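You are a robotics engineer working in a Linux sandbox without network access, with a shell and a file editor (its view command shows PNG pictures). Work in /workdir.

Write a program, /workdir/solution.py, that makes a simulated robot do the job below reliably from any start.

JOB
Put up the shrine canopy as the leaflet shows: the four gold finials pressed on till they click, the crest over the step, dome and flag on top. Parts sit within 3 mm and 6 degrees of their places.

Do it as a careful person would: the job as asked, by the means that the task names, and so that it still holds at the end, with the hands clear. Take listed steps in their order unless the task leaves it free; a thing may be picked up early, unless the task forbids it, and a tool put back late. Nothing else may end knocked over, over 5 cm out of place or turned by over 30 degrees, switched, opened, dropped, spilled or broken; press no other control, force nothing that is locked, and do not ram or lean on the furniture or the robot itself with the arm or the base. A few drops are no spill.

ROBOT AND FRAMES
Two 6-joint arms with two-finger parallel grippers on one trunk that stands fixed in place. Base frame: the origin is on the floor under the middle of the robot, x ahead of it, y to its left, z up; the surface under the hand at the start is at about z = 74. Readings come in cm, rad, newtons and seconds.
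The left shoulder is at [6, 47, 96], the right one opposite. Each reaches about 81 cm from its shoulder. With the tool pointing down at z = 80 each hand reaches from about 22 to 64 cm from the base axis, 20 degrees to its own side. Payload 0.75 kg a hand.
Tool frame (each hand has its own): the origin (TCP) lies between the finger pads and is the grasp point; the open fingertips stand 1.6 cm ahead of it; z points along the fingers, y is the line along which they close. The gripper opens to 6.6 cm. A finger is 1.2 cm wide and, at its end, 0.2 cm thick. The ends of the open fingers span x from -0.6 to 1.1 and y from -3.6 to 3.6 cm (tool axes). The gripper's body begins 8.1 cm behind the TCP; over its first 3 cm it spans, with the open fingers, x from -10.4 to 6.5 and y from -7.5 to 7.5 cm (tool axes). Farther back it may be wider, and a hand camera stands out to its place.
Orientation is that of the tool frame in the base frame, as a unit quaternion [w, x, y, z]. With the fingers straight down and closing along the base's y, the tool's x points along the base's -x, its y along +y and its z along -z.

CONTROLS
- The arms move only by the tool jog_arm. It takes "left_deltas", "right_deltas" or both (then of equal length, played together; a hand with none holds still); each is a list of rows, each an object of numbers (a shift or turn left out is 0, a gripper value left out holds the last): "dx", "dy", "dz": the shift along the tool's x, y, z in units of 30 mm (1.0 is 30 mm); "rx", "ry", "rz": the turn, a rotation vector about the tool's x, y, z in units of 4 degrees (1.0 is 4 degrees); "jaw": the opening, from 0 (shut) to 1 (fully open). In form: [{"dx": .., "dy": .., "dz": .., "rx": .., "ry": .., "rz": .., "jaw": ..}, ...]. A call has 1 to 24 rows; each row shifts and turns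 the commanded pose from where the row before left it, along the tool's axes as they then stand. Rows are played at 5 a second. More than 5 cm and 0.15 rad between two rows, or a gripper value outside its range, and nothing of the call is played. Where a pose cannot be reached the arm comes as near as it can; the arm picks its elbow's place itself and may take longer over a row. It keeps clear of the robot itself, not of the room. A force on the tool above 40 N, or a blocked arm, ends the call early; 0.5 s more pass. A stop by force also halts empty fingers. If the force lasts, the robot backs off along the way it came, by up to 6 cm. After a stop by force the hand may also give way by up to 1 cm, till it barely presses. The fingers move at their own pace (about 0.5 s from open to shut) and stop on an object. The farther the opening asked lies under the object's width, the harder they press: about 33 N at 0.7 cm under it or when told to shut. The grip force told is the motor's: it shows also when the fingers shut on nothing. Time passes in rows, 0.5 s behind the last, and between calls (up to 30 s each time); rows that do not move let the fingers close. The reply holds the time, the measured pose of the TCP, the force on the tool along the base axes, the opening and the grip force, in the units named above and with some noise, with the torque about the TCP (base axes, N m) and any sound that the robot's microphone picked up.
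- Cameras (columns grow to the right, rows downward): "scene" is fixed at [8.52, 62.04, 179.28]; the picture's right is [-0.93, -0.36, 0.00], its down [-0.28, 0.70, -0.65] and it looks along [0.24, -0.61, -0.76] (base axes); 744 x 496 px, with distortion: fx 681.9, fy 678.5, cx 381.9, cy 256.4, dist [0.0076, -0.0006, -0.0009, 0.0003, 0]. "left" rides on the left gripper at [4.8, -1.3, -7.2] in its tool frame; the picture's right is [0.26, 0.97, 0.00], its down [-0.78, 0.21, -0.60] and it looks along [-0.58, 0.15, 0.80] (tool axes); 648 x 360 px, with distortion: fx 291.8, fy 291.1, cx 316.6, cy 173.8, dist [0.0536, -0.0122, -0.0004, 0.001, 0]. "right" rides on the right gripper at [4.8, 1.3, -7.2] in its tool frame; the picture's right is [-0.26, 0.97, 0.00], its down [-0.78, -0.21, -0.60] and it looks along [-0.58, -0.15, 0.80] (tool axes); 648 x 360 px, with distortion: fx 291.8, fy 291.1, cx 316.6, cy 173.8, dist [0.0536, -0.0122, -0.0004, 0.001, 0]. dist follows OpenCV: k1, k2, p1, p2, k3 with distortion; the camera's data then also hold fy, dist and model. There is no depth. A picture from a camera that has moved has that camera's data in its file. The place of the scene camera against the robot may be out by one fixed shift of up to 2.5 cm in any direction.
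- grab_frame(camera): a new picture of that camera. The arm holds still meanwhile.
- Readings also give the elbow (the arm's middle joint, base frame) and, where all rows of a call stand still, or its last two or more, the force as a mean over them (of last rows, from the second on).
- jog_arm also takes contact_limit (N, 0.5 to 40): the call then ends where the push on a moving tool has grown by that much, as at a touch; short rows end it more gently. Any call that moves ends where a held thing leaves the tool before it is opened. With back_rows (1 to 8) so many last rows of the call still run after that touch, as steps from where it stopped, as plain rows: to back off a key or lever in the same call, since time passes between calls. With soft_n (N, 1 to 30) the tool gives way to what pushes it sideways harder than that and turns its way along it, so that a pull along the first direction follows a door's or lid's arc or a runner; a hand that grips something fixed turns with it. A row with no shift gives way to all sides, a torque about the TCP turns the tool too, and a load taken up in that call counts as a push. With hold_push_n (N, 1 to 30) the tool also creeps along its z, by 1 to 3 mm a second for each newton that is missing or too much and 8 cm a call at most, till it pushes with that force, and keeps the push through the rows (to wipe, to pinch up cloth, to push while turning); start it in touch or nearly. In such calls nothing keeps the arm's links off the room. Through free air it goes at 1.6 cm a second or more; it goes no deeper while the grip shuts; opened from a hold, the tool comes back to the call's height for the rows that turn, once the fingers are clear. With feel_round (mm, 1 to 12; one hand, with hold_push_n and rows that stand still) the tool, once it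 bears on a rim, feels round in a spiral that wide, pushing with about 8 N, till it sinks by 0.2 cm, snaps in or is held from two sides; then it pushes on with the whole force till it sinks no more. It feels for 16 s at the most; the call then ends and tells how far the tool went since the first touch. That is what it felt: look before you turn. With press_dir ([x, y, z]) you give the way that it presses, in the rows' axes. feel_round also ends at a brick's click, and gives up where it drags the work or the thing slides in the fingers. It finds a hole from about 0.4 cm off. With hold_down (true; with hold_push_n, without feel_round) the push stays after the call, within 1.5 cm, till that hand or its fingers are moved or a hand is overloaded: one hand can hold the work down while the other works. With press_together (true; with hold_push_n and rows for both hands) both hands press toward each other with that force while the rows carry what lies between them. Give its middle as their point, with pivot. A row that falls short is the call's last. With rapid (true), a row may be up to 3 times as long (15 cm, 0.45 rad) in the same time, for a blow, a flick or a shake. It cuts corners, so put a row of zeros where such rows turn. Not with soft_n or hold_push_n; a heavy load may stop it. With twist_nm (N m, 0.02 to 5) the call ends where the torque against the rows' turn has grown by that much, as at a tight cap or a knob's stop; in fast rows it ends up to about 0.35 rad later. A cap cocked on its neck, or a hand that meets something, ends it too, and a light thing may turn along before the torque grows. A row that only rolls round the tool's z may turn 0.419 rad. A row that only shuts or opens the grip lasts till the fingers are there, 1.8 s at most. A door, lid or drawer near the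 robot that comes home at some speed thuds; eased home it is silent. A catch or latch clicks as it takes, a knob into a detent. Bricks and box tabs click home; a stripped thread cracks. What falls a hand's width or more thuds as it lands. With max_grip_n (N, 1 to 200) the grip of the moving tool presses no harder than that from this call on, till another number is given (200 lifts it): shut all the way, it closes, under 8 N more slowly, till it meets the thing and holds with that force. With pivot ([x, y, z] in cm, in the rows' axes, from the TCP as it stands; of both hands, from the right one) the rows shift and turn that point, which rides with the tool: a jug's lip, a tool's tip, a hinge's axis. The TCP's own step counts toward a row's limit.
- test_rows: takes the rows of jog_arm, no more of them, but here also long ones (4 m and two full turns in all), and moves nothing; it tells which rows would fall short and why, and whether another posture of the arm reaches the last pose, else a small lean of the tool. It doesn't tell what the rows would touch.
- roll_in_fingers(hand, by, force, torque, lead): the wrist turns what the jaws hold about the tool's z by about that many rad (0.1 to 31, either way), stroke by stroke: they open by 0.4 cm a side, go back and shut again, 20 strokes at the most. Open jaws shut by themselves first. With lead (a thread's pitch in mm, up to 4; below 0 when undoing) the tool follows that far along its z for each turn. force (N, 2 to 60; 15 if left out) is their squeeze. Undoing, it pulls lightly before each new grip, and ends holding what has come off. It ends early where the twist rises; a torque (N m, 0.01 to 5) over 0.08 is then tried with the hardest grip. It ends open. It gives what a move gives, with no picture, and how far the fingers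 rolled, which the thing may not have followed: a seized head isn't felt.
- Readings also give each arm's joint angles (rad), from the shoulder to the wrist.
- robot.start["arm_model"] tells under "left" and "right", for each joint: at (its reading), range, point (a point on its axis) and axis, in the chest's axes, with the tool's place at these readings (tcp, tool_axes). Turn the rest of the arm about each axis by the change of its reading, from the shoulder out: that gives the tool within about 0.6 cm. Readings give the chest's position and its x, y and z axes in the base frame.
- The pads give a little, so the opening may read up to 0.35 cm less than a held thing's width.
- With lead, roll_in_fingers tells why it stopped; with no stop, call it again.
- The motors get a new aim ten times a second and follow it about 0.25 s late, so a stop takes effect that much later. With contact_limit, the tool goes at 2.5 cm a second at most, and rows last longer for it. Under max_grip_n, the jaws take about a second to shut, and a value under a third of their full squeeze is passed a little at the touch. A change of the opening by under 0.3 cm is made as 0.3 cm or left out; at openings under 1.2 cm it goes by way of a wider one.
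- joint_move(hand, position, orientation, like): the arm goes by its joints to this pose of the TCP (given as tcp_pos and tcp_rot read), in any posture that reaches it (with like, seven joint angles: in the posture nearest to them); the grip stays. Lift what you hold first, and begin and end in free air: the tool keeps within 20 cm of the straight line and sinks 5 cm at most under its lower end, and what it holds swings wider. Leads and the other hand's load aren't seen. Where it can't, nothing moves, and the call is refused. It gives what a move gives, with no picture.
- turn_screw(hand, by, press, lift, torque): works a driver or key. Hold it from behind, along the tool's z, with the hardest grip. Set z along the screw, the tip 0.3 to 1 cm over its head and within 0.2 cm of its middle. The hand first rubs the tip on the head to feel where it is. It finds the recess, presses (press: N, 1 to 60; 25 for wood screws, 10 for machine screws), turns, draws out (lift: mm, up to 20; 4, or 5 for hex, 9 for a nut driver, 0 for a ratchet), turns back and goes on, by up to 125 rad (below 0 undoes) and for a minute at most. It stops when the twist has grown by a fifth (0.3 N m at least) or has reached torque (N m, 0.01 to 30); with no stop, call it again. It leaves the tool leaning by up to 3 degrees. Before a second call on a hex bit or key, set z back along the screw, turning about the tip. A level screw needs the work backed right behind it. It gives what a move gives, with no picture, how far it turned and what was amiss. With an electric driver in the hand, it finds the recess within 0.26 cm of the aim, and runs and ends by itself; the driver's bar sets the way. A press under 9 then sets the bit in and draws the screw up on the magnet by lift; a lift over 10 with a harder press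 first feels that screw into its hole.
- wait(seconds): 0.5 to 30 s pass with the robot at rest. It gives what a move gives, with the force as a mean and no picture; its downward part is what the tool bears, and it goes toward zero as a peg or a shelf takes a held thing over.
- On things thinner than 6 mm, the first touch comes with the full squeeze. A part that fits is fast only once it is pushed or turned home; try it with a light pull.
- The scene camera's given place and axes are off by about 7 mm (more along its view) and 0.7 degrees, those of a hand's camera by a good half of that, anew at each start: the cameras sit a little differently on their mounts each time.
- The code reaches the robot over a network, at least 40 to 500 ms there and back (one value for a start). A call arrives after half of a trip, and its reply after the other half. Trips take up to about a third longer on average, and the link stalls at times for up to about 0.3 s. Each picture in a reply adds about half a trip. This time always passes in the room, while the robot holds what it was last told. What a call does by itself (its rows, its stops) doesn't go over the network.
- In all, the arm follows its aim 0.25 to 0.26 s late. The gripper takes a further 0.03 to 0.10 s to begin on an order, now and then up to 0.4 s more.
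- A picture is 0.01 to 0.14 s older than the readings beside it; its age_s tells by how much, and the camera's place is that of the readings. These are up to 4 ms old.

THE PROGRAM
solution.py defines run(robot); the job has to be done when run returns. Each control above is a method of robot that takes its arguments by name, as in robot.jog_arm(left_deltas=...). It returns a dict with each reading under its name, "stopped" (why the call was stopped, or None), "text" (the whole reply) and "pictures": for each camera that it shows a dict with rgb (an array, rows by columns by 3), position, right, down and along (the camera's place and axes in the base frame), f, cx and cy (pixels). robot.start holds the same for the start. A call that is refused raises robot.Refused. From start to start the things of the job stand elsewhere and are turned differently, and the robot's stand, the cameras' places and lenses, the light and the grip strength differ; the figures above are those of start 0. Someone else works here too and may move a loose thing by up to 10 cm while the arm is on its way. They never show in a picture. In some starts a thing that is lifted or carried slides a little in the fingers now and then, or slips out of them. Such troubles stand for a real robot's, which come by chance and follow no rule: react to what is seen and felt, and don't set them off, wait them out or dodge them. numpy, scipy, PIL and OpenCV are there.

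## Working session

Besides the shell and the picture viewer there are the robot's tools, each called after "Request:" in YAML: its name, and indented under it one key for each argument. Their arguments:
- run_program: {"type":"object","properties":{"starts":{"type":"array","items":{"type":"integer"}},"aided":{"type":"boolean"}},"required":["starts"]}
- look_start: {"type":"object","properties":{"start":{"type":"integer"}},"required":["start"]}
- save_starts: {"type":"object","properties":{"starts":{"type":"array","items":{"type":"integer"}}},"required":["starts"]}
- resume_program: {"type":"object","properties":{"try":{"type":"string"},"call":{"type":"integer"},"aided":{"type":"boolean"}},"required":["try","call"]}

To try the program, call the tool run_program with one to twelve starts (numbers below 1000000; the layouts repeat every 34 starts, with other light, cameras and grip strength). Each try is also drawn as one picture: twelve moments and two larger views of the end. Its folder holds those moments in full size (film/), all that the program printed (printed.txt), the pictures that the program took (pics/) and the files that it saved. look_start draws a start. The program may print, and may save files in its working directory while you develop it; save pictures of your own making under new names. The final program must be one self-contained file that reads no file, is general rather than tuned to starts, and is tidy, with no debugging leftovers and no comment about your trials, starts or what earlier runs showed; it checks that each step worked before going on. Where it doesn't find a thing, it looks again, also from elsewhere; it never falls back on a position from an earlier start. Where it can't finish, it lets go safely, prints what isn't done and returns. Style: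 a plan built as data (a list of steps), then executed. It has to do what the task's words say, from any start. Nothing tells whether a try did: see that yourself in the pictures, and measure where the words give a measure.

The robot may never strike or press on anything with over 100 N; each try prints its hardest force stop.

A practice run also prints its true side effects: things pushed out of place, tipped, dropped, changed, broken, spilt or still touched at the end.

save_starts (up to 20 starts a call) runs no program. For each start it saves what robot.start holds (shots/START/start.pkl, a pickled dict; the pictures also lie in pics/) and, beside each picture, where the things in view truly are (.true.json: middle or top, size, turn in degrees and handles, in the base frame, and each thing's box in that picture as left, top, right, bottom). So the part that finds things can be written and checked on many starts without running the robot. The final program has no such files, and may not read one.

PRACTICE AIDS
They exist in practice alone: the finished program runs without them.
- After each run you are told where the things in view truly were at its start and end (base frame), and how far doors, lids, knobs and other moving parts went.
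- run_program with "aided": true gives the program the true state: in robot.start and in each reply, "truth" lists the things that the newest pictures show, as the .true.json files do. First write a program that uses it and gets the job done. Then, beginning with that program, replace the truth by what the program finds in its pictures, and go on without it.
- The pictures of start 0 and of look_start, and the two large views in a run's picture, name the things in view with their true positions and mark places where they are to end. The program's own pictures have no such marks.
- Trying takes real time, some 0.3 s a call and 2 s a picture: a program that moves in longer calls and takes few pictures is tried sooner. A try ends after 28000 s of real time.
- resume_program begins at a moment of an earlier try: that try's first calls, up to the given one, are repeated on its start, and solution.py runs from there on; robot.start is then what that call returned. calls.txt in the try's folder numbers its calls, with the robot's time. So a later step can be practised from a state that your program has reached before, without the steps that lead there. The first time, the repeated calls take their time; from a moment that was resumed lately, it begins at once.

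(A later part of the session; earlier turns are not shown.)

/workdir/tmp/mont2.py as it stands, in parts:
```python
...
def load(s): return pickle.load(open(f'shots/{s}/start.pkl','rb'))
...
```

View /workdir/tmp/a.png

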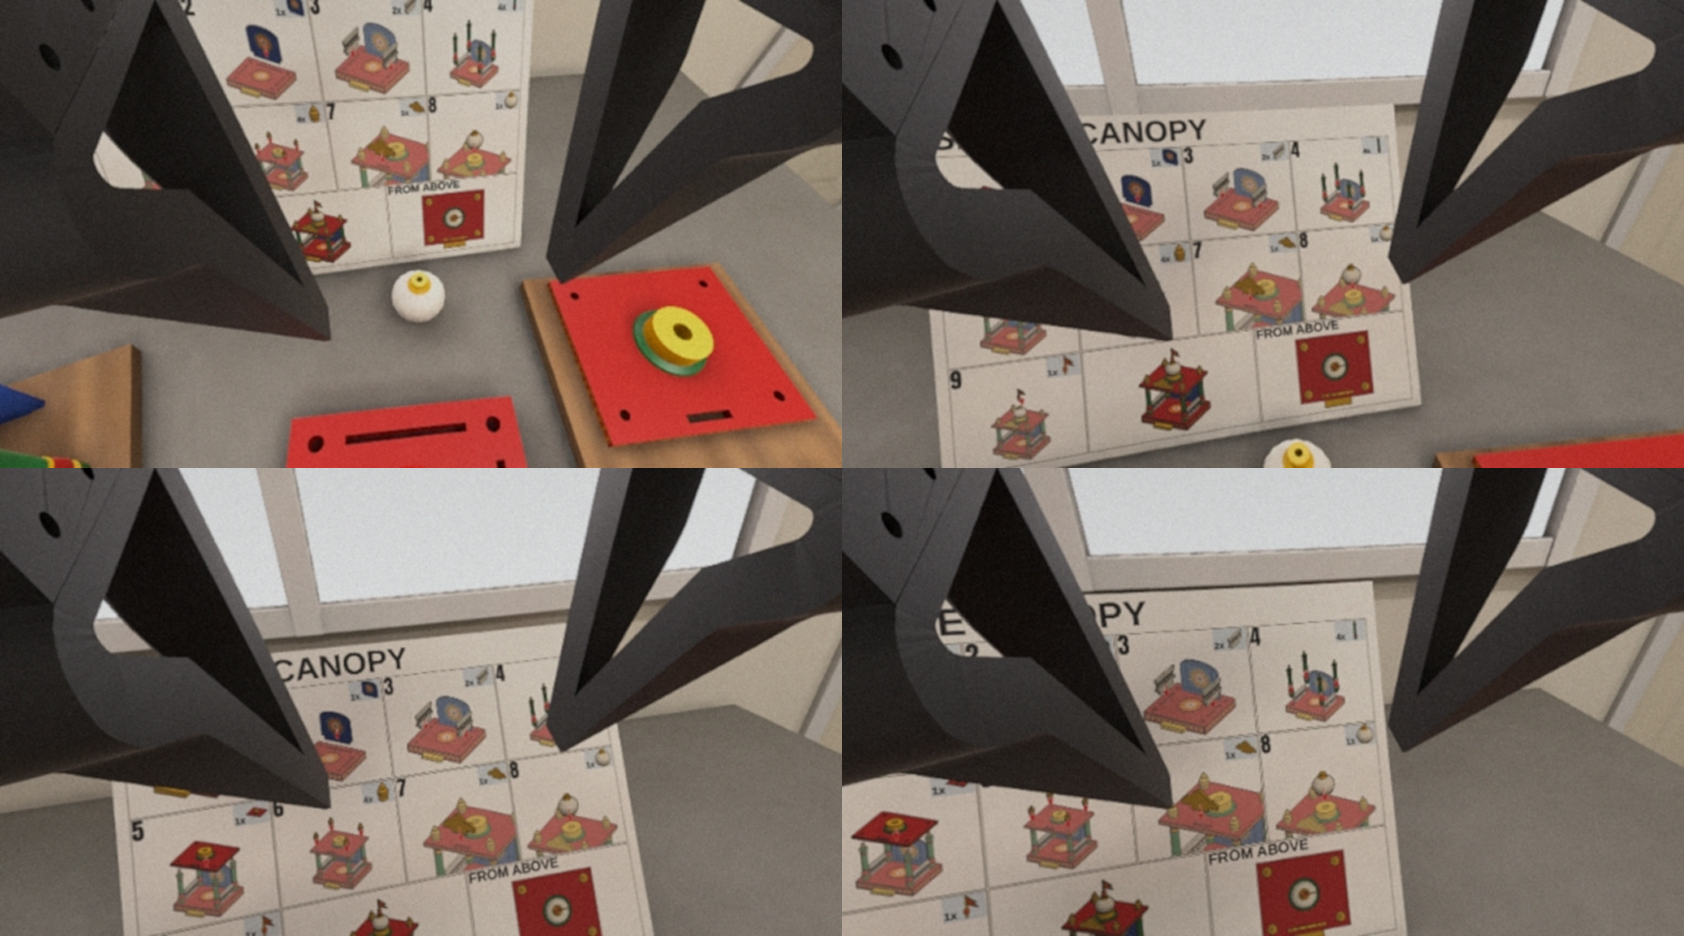

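```bash
cd /workdir; cat > dev/kin.py <<'E'
import numpy as np
from scipy.spatial.transform import Rotation as Rot
def Rz(a): c,s=np.cos(a),np.sin(a); return np.array([[c,-s,0],[s,c,0],[0,0,1.]])
def Ry(a): c,s=np.cos(a),np.sin(a); return np.array([[c,0,s],[0,1,0],[-s,0,c]])
def Rx(a): c,s=np.cos(a),np.sin(a); return np.array([[1,0,0],[0,c,-s],[0,s,c]])
def quatR(q): return Rot.from_quat([q[1],q[2],q[3],q[0]]).as_matrix()
SH={'left':np.array([6,47,96.]),'right':np.array([6,-47,96.])}
SG={'left':-1,'right':1}
LT=19.97
def fk(h,q,full=False):
    s=SG[h]; q1,q2,q4,q5,q6,q7=q
    A=Rz(s*q1); B=A@Ry(q2); e=SH[h]+B@[6,0,30]
    C=B@Ry(q4); w=e+C@[0,0,30]
    D=C@Rz(s*q5); E=D@Ry(q6); R=E@Rz(s*q7)
    p=w+LT*R[:,2]
    if full:
        ax=[s*np.array([0,0,1.]),A[:,1],A[:,1],s*C[:,2],D[:,1],s*R[:,2]]; pt=[SH[h],SH[h],e,w,w,w]
        J=np.array([np.r_[np.cross(a,p-o),a] for a,o in zip(ax,pt)]).T
        return p,R,e,w,J
    return p,R
def ik(h,p,R,flip=False):
    s=SG[h]; w=p-LT*R[:,2]-SH[h]
    q1=np.arctan2(w[1],w[0]); r=np.hypot(w[0],w[1]); d=np.hypot(r,w[2])
    a=np.hypot(6,30); off=np.arctan2(6,30)
    c=(d*d-a*a-900)/(60*a)
    if abs(c)>1: return None
    b=np.arccos(c)
    q2=np.arctan2(r,w[2])-np.arctan2(30*np.sin(b),a+30*np.cos(b))-off; q4=b+off
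    M=(Rz(q1)@Ry(q2+q4)).T@R
    q6=np.arccos(np.clip(M[2,2],-1,1)); q5=np.arctan2(M[1,2],M[0,2]); q7=np.arctan2(M[2,1],-M[2,0])
    if flip:
        q6=-q6; q5=(q5+2*np.pi)%(2*np.pi)-np.pi; q7=(q7+2*np.pi)%(2*np.pi)-np.pi
    return np.array([s*q1,q2,q4,s*q5,q6,s*q7])
def q6of(rep,h): q=np.array(rep[h+'_joint angles']); return q[[0,1,3,4,5,6]]
E
cat > tmp/an1.py <<'E'
import sys; sys.path.insert(0,'dev')
from kin import *
import pickle
np.set_printoptions(precision=3,suppress=True,linewidth=200)
log=pickle.load(open('runs/004_start0/log.pkl','rb'))
st=log[0][2]
for h in('left','right'):
    p,R=fk(h,q6of(st,h)); print(p,st[h+'_tcp_pos'],Rot.from_matrix(R.T@quatR(st[h+'_tcp_rot'])).as_rotvec())
h='right'
pc,Rc=np.array(st[h+'_tcp_pos']),quatR(st[h+'_tcp_rot'])
for n,k,rep in log[1:]:
    if n!='jog_arm': continue
    for r in k['right_deltas']:
        pc=pc+Rc@[r.get(a,0)*3 for a in('dx','dy','dz')]
        Rc=Rc@Rot.from_rotvec(np.radians([r.get(a,0)*4 for a in('rx','ry','rz')])).as_matrix()
    qc=ik(h,pc,Rc); q=ik(h,np.array(rep[h+'_tcp_pos']),quatR(rep[h+'_tcp_rot']))
    J=fk(h,q,True)[4].copy(); J[:3]/=100
    tau=J.T@np.r_[rep[h+'_contact_force'],rep[h+'_moment']]
    print((qc-q)*1000,tau,np.array(rep[h+'_tcp_pos'])-pc,(q-q6of(rep,h))*1000)
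E
python3 tmp/an1.py
```

```text
[ 27.572   9.042 106.54 ] [27.55, 9.05, 106.59] [ 0.003 -0.001  0.   ]
[ 44.45  -32.77  103.709] [44.44, -32.81, 103.72] [-0.001 -0.001 -0.   ]
[ 3.123  9.6   -6.306 -4.261  1.383  2.949] [-0.347  1.261  4.482 -0.161  2.852 -0.021] [-0.12 -0.13  0.24] [-0.517 -2.02   4.696  1.261 -3.761 -0.343]
[ 2.666  7.846 -3.366 -4.254  0.203  0.488] [ 0.239  1.709  4.595  0.149  2.69  -0.021] [-0.09 -0.09  0.25] [-0.06  -2.266  3.756  1.254 -2.581  2.118]
[ 2.58   7.31  -2.235 -4.254 -0.392  0.399] [-0.157  1.091  3.883 -0.066  2.444 -0.031] [-0.08 -0.08  0.26] [ 0.026 -1.73   3.625  1.254 -1.986  2.207]
[ 2.755  8.256 -1.978 -3.281  0.144  2.614] [-0.183  0.681  3.465 -0.032  2.322 -0.   ] [-0.06 -0.1   0.31] [-0.149 -2.676  3.368  0.281 -2.522 -0.008]
[ 4.269  4.441  4.051 -4.262 -3.815  4.08 ] [ 0.032  1.153  3.603  0.022  2.154 -0.031] [ 0.02 -0.11  0.32] [-0.564 -4.181  2.294  1.262 -1.197 -0.375]
[ 4.395  0.2   10.372 -2.512 -6.87   4.282] [-0.398 -0.638  0.223 -0.168  0.472 -0.02 ] [ 0.12 -0.1   0.32] [ 0.414 -3.249  2.901 -0.488  0.239  0.527]
[ 5.306 -3.264 15.187 -2.507 -8.218  3.193] [ 0.032 -1.594 -2.23   0.055 -0.891 -0.04 ] [ 0.22 -0.09  0.31] [ 0.611 -3.082  2.986 -0.493 -0.017  2.724]
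[ 3.611 -6.356 14.772 -2.728 -9.17   1.496] [-0.313 -1.266 -2.576 -0.13  -1.23  -0.039] [ 0.18 -0.02  0.16] [-0.581 -3.275  3.275 -0.272 -2.653  1.534]
[  2.805 -11.857  11.24   -3.959  -6.336   0.668] [-0.271 -0.826 -3.082 -0.086 -1.893 -0.049] [ 0.18  0.05 -0.19] [-0.659 -1.049  0.654  0.959  1.94   0.478]
[  1.792 -13.869   5.523  -0.499  -0.584  -0.222] [-0.189 -1.538 -4.217 -0.015 -2.416 -0.041] [ 0.21  0.04 -0.45] [ 0.476 -2.3    3.192 -1.501 -0.369  0.489]
[  2.695 -16.452   8.655  -0.501  -1.133   0.682] [-0.398 -0.894 -3.279 -0.145 -2.    -0.02 ] [ 0.29  0.04 -0.47] [ 0.698 -2.971  2.856 -1.499 -1.363  0.71 ]
[  2.548 -20.344   7.675  -1.765  -2.459   0.509] [ 0.187 -0.601 -3.887  0.151 -2.66  -0.061] [ 0.26  0.06 -0.67] [-0.026 -2.32   1.607 -0.235  0.434  2.013]
[  0.531 -17.523   3.521  -0.044  -2.122  -1.47 ] [ 0.149 -0.019 -1.883  0.127 -1.438  0.009] [ 0.15  0.06 -0.67] [ 0.861  0.1    0.99  -1.956  1.626  2.862]
[  0.07  -13.198  -2.86   -1.768   0.93   -1.968] [-0.449  0.941  0.504 -0.151 -0.128  0.019] [ 0.04  0.06 -0.67] [ 0.197 -0.971  0.576 -0.232  0.116  2.235]
[-1.385 -8.978 -8.087 -0.776  3.671 -3.402] [-0.206  2.121  3.016 -0.019  1.156 -0.021] [-0.05  0.06 -0.64] [ 0.531 -1.928  2.981 -1.224 -1.067  2.548]
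[-2.338 -4.827 -7.203 -0.516  3.1   -4.351] [ 0.102  1.862  3.115  0.058  1.336 -0.02 ] [-0.09  0.08 -0.43] [ 0.367 -2.804  4.249 -1.484 -0.923  2.38 ]
[-2.422 -2.447 -5.048 -1.248  1.295 -4.46 ] [-0.206  1.707  3.222 -0.016  1.496  0.009] [-0.11  0.09 -0.26] [ 1.339 -1.898  2.221 -0.752  0.47   1.377]
[-1.807  0.253 -6.719 -1.984  2.992 -3.87 ] [0.162 1.55  3.356 0.12  1.706 0.039] [-0.12  0.07 -0.19] [-0.384 -1.302  2.991 -0.016 -1.623  1.68 ]
[-2.661  4.96  -9.72  -1.738  5.75  -4.718] [0.357 2.13  4.231 0.232 2.13  0.03 ] [-0.17  0.08 -0.07] [-0.634 -2.7    4.065 -0.262 -2.763  1.424]
[ -3.317   6.884 -10.596  -1.739   4.702  -5.379] [0.361 1.496 3.842 0.227 2.144 0.03 ] [-0.23  0.08 -0.01] [-0.077 -1.303  1.986 -0.261 -0.081  1.985]
[-2.549 11.235 -9.778 -2.259  6.722 -4.636] [0.456 1.238 4.108 0.246 2.518 0.03 ] [-0.2   0.07  0.21] [ 0.06  -2.323  3.186  0.259 -3.45   0.147]
[-2.061 12.087 -9.745 -2.272  5.834 -4.155] [0.238 1.053 4.202 0.171 2.696 0.02 ] [-0.21  0.04  0.25] [ 0.481 -1.83   3.143  0.272 -2.896  0.575]
[  3.121 -26.534   7.768  -5.063  -8.58    8.19 ] [ 0.172 -0.098 -3.809 -0.247 -2.715 -0.002] [ 0.192  0.022 -1.1  ] [ 0.17  -1.791  2.369  0.655 -2.216  0.842]
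[ -3.393  13.859 -16.155   1.442   4.102  -3.62 ] [-0.716  1.835  4.783  0.151  3.284 -0.003] [-0.336 -0.008  0.196] [ 1.42  -1.901  3.651 -0.805 -1.784  2.984]
[ -6.025 -28.355   4.507   6.443  -6.236  -6.165] [ 1.002 -0.819 -4.866 -0.059 -3.426 -0.013] [ 0.105  0.254 -1.362] [-1.006 -2.843  3.064 -0.225 -2.92   0.974]
```

```bash
cd /workdir; cat > tmp/an2.py <<'E'
import sys; sys.path.insert(0,'dev')
from kin import *
import pickle
np.set_printoptions(precision=3,suppress=True,linewidth=200)
rows=[]
for s in range(34):
    st=pickle.load(open(f'shots/{s}/start.pkl','rb'))
    for h in ('left','right'):
        m=st['arm_model'][h]; P=np.array(m['point']); q=np.array(m['at'])
        u=P[3]-P[1]; f=P[5]-P[3]; t=np.array(m['tcp'])-P[5]
        rows.append([np.linalg.norm(u),np.arctan2(np.hypot(*u[:2])*np.sign(q[1]+.196),u[2])-q[1],np.linalg.norm(f),np.arctan2(np.hypot(*f[:2]),f[2])-q[1]-q[3],np.linalg.norm(t),*(np.array(m['tool_axes'])@t)])
rows=np.array(rows); print(rows.mean(0)*1000,rows.std(0)*1000)
for s in range(0,34,3):
    st=pickle.load(open(f'shots/{s}/start.pkl','rb'))
    for h in ('left','right'):
        c=st['pictures'][h]; R=quatR(st[h+'_tcp_rot']); p=np.array(st[h+'_tcp_pos'])
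        print(s,h,R.T@(c['position']-p),R.T@c['right'],R.T@c['along'],c['f'],c['fy'],c['cx'],c['cy'],c['dist'],c['rgb'].shape)
E
python3 tmp/an2.py
```

```text
[30585.657   195.947 30000.502     0.036 19973.84      8.455     0.323 19973.668] [2.94  0.109 3.788 0.158 4.167 4.15  4.19  4.221]
0 left [ 4.811 -1.197 -7.214] [ 0.257  0.966 -0.003] [-0.575  0.156  0.803] 291.8 291.1 316.6 173.8 [ 0.054 -0.012 -0.     0.001  0.   ] (360, 648, 3)
0 right [ 4.73   1.399 -7.243] [-0.256  0.967 -0.001] [-0.576 -0.151  0.804] 291.8 291.1 316.6 173.8 [ 0.054 -0.012 -0.     0.001  0.   ] (360, 648, 3)
3 left [ 4.778 -1.182 -7.232] [ 0.255  0.967 -0.002] [-0.576  0.154  0.803] 291.8 291.1 316.6 173.8 [ 0.054 -0.012 -0.     0.001  0.   ] (360, 648, 3)
3 right [ 4.758  1.391 -7.263] [-0.257  0.966  0.   ] [-0.577 -0.154  0.802] 291.8 291.1 316.6 173.8 [ 0.054 -0.012 -0.     0.001  0.   ] (360, 648, 3)
6 left [ 4.825 -1.425 -7.234] [ 0.257  0.966 -0.002] [-0.575  0.155  0.803] 291.8 291.1 316.6 173.8 [ 0.054 -0.012 -0.     0.001  0.   ] (360, 648, 3)
6 right [ 4.841  1.142 -7.275] [-0.255  0.967 -0.001] [-0.576 -0.151  0.804] 291.8 291.1 316.6 173.8 [ 0.054 -0.012 -0.     0.001  0.   ] (360, 648, 3)
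9 left [ 4.738 -1.387 -7.247] [0.256 0.967 0.   ] [-0.577  0.153  0.802] 291.8 291.1 316.6 173.8 [ 0.054 -0.012 -0.     0.001  0.   ] (360, 648, 3)
9 right [ 4.736  1.087 -7.224] [-0.256  0.967  0.   ] [-0.576 -0.153  0.803] 291.8 291.1 316.6 173.8 [ 0.054 -0.012 -0.     0.001  0.   ] (360, 648, 3)
12 left [ 4.761 -1.352 -7.203] [ 0.257  0.966 -0.001] [-0.578  0.155  0.801] 291.8 291.1 316.6 173.8 [ 0.054 -0.012 -0.     0.001  0.   ] (360, 648, 3)
12 right [ 4.796  1.156 -7.259] [-0.255  0.967  0.002] [-0.577 -0.154  0.802] 291.8 291.1 316.6 173.8 [ 0.054 -0.012 -0.     0.001  0.   ] (360, 648, 3)
15 left [ 4.854 -1.362 -7.252] [ 0.257  0.967 -0.   ] [-0.578  0.154  0.801] 291.8 291.1 316.6 173.8 [ 0.054 -0.012 -0.     0.001  0.   ] (360, 648, 3)
15 right [ 4.836  1.152 -7.266] [-0.256  0.967 -0.   ] [-0.577 -0.153  0.802] 291.8 291.1 316.6 173.8 [ 0.054 -0.012 -0.     0.001  0.   ] (360, 648, 3)
18 left [ 4.714 -1.24  -7.242] [0.256 0.967 0.001] [-0.575  0.152  0.804] 291.8 291.1 316.6 173.8 [ 0.054 -0.012 -0.     0.001  0.   ] (360, 648, 3)
18 right [ 4.666  1.277 -7.271] [-0.257  0.967  0.   ] [-0.576 -0.153  0.803] 291.8 291.1 316.6 173.8 [ 0.054 -0.012 -0.     0.001  0.   ] (360, 648, 3)
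21 left [ 4.788 -1.181 -7.237] [ 0.256  0.967 -0.001] [-0.575  0.153  0.804] 291.8 291.1 316.6 173.8 [ 0.054 -0.012 -0.     0.001  0.   ] (360, 648, 3)
21 right [ 4.732  1.406 -7.257] [-0.257  0.966  0.   ] [-0.575 -0.153  0.804] 291.8 291.1 316.6 173.8 [ 0.054 -0.012 -0.     0.001  0.   ] (360, 648, 3)
24 left [ 4.873 -1.158 -7.233] [ 0.256  0.967 -0.002] [-0.575  0.154  0.803] 291.8 291.1 316.6 173.8 [ 0.054 -0.012 -0.     0.001  0.   ] (360, 648, 3)
24 right [ 4.875  1.477 -7.246] [-0.256  0.967 -0.001] [-0.577 -0.153  0.802] 291.8 291.1 316.6 173.8 [ 0.054 -0.012 -0.     0.001  0.   ] (360, 648, 3)
27 left [ 4.718 -1.208 -7.24 ] [0.257 0.966 0.001] [-0.575  0.152  0.804] 291.8 291.1 316.6 173.8 [ 0.054 -0.012 -0.     0.001  0.   ] (360, 648, 3)
27 right [ 4.684  1.322 -7.263] [-0.255  0.967  0.001] [-0.575 -0.152  0.804] 291.8 291.1 316.6 173.8 [ 0.054 -0.012 -0.     0.001  0.   ] (360, 648, 3)
30 left [ 4.868 -1.202 -7.235] [ 0.257  0.966 -0.001] [-0.576  0.153  0.803] 291.8 291.1 316.6 173.8 [ 0.054 -0.012 -0.     0.001  0.   ] (360, 648, 3)
30 right [ 4.853  1.421 -7.283] [-0.257  0.967  0.002] [-0.575 -0.154  0.803] 291.8 291.1 316.6 173.8 [ 0.054 -0.012 -0.     0.001  0.   ] (360, 648, 3)
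33 left [ 4.384 -1.24  -6.703] [ 0.254  0.967 -0.   ] [-0.577  0.152  0.803] 291.8 291.1 316.6 173.8 [ 0.054 -0.012 -0.     0.001  0.   ] (360, 648, 3)
33 right [ 4.71   1.248 -7.231] [-0.258  0.966  0.   ] [-0.578 -0.155  0.801] 291.8 291.1 316.6 173.8 [ 0.054 -0.012 -0.     0.001  0.   ] (360, 648, 3)
```

```bash
cd /workdir; sed -i 's/B@\[6,0,30\]/B@[5.955,0,30]/; s/np.hypot(6,30); off=np.arctan2(6,30)/np.hypot(5.955,30); off=np.arctan2(5.955,30)/; s/LT=19.97/LT=19.974/' dev/kin.py
cat > dev/explore_base.py <<'E'
import pickle, time
DOWN=np.diag([-1.,1,-1])
def toolR(az,tilt,roll=0):
    return Rz(np.radians(az))@Ry(-np.radians(tilt))@DOWN@Rz(np.radians(roll))
CAMP={'left':np.array([4.78,-1.28,-7.24]),'right':np.array([4.78,1.28,-7.24])}
CAMA={'left':np.array([-.576,.154,.803]),'right':np.array([-.576,-.154,.803])}
CAMD={'left':np.array([-.776,.208,-.596]),'right':np.array([-.776,-.208,-.596])}
class X:
    def __init__(s,robot):
        s.r=robot; s.last=robot.start; s.log=[('start',{},robot.start,None)]
        s.cmd={h:s.pose(h) for h in('left','right')}
    def call(s,name,**k):
        rep=getattr(s.r,name)(**k)
        s.log.append((name,k,rep,dict(s.cmd)))
        if 'left_tcp_pos' in rep: s.last=rep
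        return rep
    def pose(s,h): return np.array(s.last[h+'_tcp_pos'],float),quatR(s.last[h+'_tcp_rot'])
    def rows(s,p0,R0,p1,R1,step=2.0,ang=0.1):
        rv=Rot.from_matrix(R0.T@R1).as_rotvec()
        n=int(max(1,np.ceil(np.linalg.norm(p1-p0)/step),np.ceil(np.linalg.norm(rv)/ang)))
        out=[];R=R0
        for i in range(n):
            d=R.T@(p1-p0)/n/3; w=np.degrees(rv/n)/4
            out.append(dict(dx=float(d[0]),dy=float(d[1]),dz=float(d[2]),rx=float(w[0]),ry=float(w[1]),rz=float(w[2])))
            R=R@Rot.from_rotvec(rv/n).as_matrix()
        return out
    def move(s,h,p,R,step=2.0,quiet=False,**k):
        p=np.array(p,float)
        if ik(h,p,R) is None: print('UNREACHABLE',h,p); return None
        p0,R0=s.cmd[h]
        rows=s.rows(p0,R0,p,R,step)
        s.cmd[h]=(p,R)
        for i in range(0,len(rows),24):
            rep=s.call('jog_arm',**{h+'_deltas':rows[i:i+24]},**k)
            if rep['stopped']: print('STOP',rep['stopped']); s.cmd[h]=s.pose(h); break
        p1,R1=s.pose(h)
        if not quiet: print(len(s.log)-1,h,'move',np.round(p,1),'err',np.round(p1-p,2),np.round(np.degrees(Rot.from_matrix(R1@R.T).as_rotvec()),1),rep[h+'_contact_force'])
        return rep
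    def look(s,h,target,dist,az,tilt,roll=0,up=0.25):
        R=toolR(az,tilt,roll); d=CAMA[h]-up*CAMD[h]; d/=np.linalg.norm(d)
        p=np.array(target)-R@(d*dist+CAMP[h])
        if s.move(h,p,R): s.call('wait',seconds=0.5); s.grab(h)
    def jaw(s,h,v,**k): return s.call('jog_arm',**{h+'_deltas':[{'jaw':v}]},**k)
    def grab(s,c): return s.call('grab_frame',camera=c)
    def thing(s,n,i=0): return [t for t in s.r.start['truth'] if t['name']==n][i]
    def save(s): pickle.dump(s.log,open('log.pkl','wb'))
E
cat dev/kin.py dev/explore_base.py > solution.py; cat >> solution.py <<'E'
def run(robot):
    x=X(robot)
    try: go(x)
    finally: x.save()
def go(x):
    pl=np.array([39.4,-24.2,76.8]); rf=np.array([49.4,-51.6,77.]); cr=np.array([34.6,-57.3,77.6]); do=np.array([58.7,-28.1,77.1]); fl=np.array([24.1,-63.6,74.4])
    x.move('left',[30,22,106],toolR(0,0))
    h='right'
    for az,tilt,dist in[(0,0,26),(30,-15,24),(60,0,24),(-30,-15,24),(0,-25,22),(10,20,25)]:
        x.look(h,pl,dist,az,tilt)
    x.look(h,pl+[6,6,0],14,10,-15); x.look(h,pl+[-6,-6,0],14,10,-15)
    x.look(h,do,17,20,0); x.look(h,do,14,0,25,up=0.1)
    x.move(h,[45,-40,100],toolR(0,0))
    for az,tilt,dist in[(0,0,26),(30,-15,24),(-40,0,24),(0,-25,22)]:
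        x.look(h,rf,dist,az,tilt)
    x.look(h,rf+[-7,5,0],14,0,-15)
    x.look(h,cr+[0,7,0],22,0,-20)
    x.look(h,cr,15,0,0)
    x.look(h,fl,14,-40,-20)
    x.look(h,fl,14,20,-20)
    h='left'
    for tgt,az,tilt,dist in[([40,8,78],0,0,30),([40,8,78],-30,-10,28),([33,8,78],0,0,16),([33,8,78],-30,20,15),([38,12,78],0,10,16)]:
        x.look(h,tgt,dist,az,tilt)
    x.move(h,[34,26,98],toolR(-40,0))
    for tgt,az,tilt,dist in[([44.7,16.5,84],-60,30,22),([44.7,16.5,84],-60,50,20),([50,14,84],-40,40,24)]:
        x.look(h,tgt,dist,az,tilt,up=0)
E
```

```text
(no output)
```

Request:
run_program:
  starts: [0]
  aided: true

```text
start 0: the program ran to its end; ended at 99 s after 84 calls; force stops 0; side effects: none; picture: runs/005_start0/film.png
truly, at the start (base frame, cm): canopy plinth middle [39.4, -24.2, 75.4], turned -95.0 degrees; pillar middle [44.7, 16.5, 82.4], turned -77.0 degrees; pillar middle [45.9, 11.1, 82.4], turned -77.0 degrees; pillar middle [47.2, 5.6, 82.4], turned -77.0 degrees; pillar middle [48.5, 0.2, 82.4], turned -77.0 degrees; back screen middle [53.4, 9.9, 80.7], turned -77.0 degrees; side railing middle [37.9, 12.5, 77.2], turned -77.0 degrees; side railing middle [40.6, 0.8, 77.2], turned -77.0 degrees; canopy roof middle [49.4, -51.6, 77.7], turned -94.0 degrees; dome middle [58.7, -28.1, 77.1], turned -80.0 degrees; saffron flag middle [24.1, -63.6, 74.4], turned 11.0 degrees; crest middle [34.6, -57.3, 77.6], turned -94.0 degrees; gold finial middle [30.5, 13.2, 77.7], turned -77.0 degrees; gold finial middle [31.8, 7.8, 77.7], turned -77.0 degrees; gold finial middle [33.1, 2.3, 77.7], turned -77.0 degrees; gold finial middle [34.3, -3.1, 77.7], turned -77.0 degrees
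truly, at the end (base frame, cm): canopy plinth middle [39.4, -24.2, 75.4], turned -95.0 degrees; pillar middle [44.7, 16.5, 82.4], turned -77.0 degrees; pillar middle [45.9, 11.1, 82.4], turned -77.0 degrees; pillar middle [47.2, 5.6, 82.4], turned -77.0 degrees; pillar middle [48.5, 0.2, 82.4], turned -77.0 degrees; back screen middle [53.4, 9.9, 80.7], turned -77.0 degrees; side railing middle [37.9, 12.5, 77.2], turned -77.0 degrees; side railing middle [40.6, 0.8, 77.2], turned -77.0 degrees; canopy roof middle [49.4, -51.6, 77.7], turned -94.0 degrees; dome middle [58.7, -28.1, 77.1], turned -80.0 degrees; saffron flag middle [24.1, -63.6, 74.4], turned 11.0 degrees; crest middle [34.6, -57.3, 77.6], turned -94.0 degrees; gold finial middle [30.5, 13.2, 77.7], turned -77.0 degrees; gold finial middle [31.8, 7.8, 77.7], turned -77.0 degrees; gold finial middle [33.1, 2.3, 77.7], turned -77.0 degrees; gold finial middle [34.3, -3.1, 77.7], turned -77.0 degrees
   0.22] [ 0.1 -0.7 -0.2] [-10.3, -6.9, -2.2]
8 right move [ 36.4 -27.2  91.7] err [ 0.14  0.12 -0.58] [-0.8  0.7 -0.3] [10.3, 8.1, -1.1]
11 right move [ 39.9 -23.2  92.3] err [-0.2  -0.11  0.29] [-0.1 -0.5  0.3] [-12.4, -4.4, -1.1]
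14 right move [ 41.9 -23.3  90.1] err [-0.09 -0.05  0.27] [ 0.1 -0.5 -0.4] [-14.3, -6.8, -0.6]
17 right move [ 29.7 -24.7  90.2] err [ 0.31 -0.   -0.47] [-0.9  0.5 -0.6] [6.6, 8.2, -1.7]
20 right move [ 46.4 -17.9  82.4] err [-0.    0.07  0.28] [-0.1 -0.5 -0.1] [-15.3, -10.4, 0.5]
23 right move [ 34.4 -29.9  82.4] err [ 0.01  0.17 -0.75] [-0.4  0.9 -0.2] [9.5, 6.3, -4.6]
26 right move [ 57.1 -28.2  85.6] err [-0.17  0.01  0.12] [ 0.2  0.  -0.2] [-17.6, -5.3, -1.5]
29 right move [ 54.7 -27.5  80.5] err [-0.13 -0.38 -1.5 ] [-0.6  1.8 -0.4] [13.3, 5.6, -5.9]
32 right move [ 45. -40. 100.] err [-0.06  0.11 -1.12] [-0.2  1.5  0.1] [-0.5, 0.4, -5.0]
33 right move [ 44.5 -50.3  93.8] err [0.35 0.42 0.38] [ 0.5 -0.6  0.1] [2.8, 0.7, 5.1]
36 right move [ 48.8 -50.7  92.5] err [-0.06  0.13  0.17] [ 0.6 -0.4 -0.6] [-13.9, -1.0, -2.1]
39 right move [ 47.  -48.1  91.9] err [ 0.08 -0.06 -0.99] [0.5 1.1 0.2] [13.8, -0.6, -0.6]
42 right move [ 51.9 -50.7  90.3] err [0.06 0.15 0.21] [ 0.4 -0.3 -0.4] [-19.6, 1.0, -1.8]
45 right move [ 43.5 -46.5  82.6] err [-0.03 -0.15 -0.84] [ 0.5  1.6 -0.1] [12.3, 0.0, -5.0]
48 right move [ 35.9 -49.4  91. ] err [ 0.38  0.3  -0.53] [0.5 0.4 0. ] [11.5, 0.2, -3.4]
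51 right move [ 33.8 -57.1  84.2] err [ 0.16  0.47 -0.42] [1.1 0.6 0.2] [9.2, -2.9, -3.0]
54 right move [ 25.4 -64.5  79.9] err [ 0.38  0.7  -0.06] [ 0.8 -1.1  0.5] [-6.1, 6.2, 2.9]
57 right move [ 25.5 -63.   79.9] err [ 0.15  0.44 -0.58] [ 1.4  0.2 -0.7] [8.1, -4.6, -6.6]
60 left move [33.7  6.3 98.5] err [-0.    0.23  0.4 ] [-0.3 -0.1  0. ] [-9.2, 14.8, -5.6]
63 left move [37.3  7.8 97.3] err [-0.09  0.08  0.35] [-0.2 -0.2  0.3] [-13.6, 16.9, -6.0]
66 left move [31.9  7.7 85.5] err [ 0.09  0.11 -1.16] [1.4 1.  0. ] [9.3, -12.6, -3.8]
69 left move [30.3  9.3 83.9] err [ 0.15  0.2  -0.9 ] [1.  0.6 0.6] [6.2, -10.8, -4.3]
72 left move [35.6 11.7 85.2] err [-0.07  0.16  0.32] [-0.3 -0.1 -0.6] [-7.6, 10.6, -0.3]
75 left move [34. 26. 98.] err [ 0.04 -0.01 -0.74] [0.4 1.  0.1] [2.0, -3.3, -4.7]
76 left move [36.9 25.9 89.1] err [ 0.26 -0.26  0.73] [-0.7 -0.6 -0.4] [0.7, -1.6, 6.2]
79 left move [37.6 25.2 84.5] err [ 0.28 -0.29  0.77] [-0.2 -0.6 -0.4] [2.4, -1.2, 4.5]
82 left move [37.2 21.6 87.4] err [-0.33  0.55 -1.11] [-0.1  0.9 -0.7] [1.7, 1.2, -3.0]
```

```bash
cd /workdir; cat > dev/mont.py <<'E'
#!/usr/bin/env python3
"""mont.py out scale cols files...  (hand pictures are turned upright)"""
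import sys,cv2,numpy as np,os
out,sc,cols=sys.argv[1],float(sys.argv[2]),int(sys.argv[3])
ims=[]
for f in sys.argv[4:]:
    im=cv2.imread(f)
    if im.shape[:2]==(360,648) and not os.environ.get('NOFLIP'): im=im[::-1,::-1]
    im=cv2.resize(im,None,fx=sc,fy=sc,interpolation=cv2.INTER_CUBIC if sc>1 else cv2.INTER_AREA)
    cv2.putText(im,os.path.basename(f)[:-4],(5,18),0,.6,(255,0,255),2); ims.append(im)
H=max(i.shape[0] for i in ims); W=max(i.shape[1] for i in ims)
ims=[np.pad(i,((0,H-i.shape[0]),(0,W-i.shape[1]),(0,0))) for i in ims]
while len(ims)%cols: ims.append(np.zeros_like(ims[0]))
cv2.imwrite(out,np.vstack([np.hstack(ims[i:i+cols]) for i in range(0,len(ims),cols)]))
E
chmod +x dev/mont.py; ls runs/005_start0/pics/*.png | wc -l; F=$(ls runs/005_start0/pics/*.png | grep -v 000_); dev/mont.py tmp/a.png 0.95 3 $(echo "$F" | sed -n 1,12p);  dev/mont.py tmp/b.png 0.95 3 $(echo "$F" | sed -n 13,27p)
```

```text
30
```

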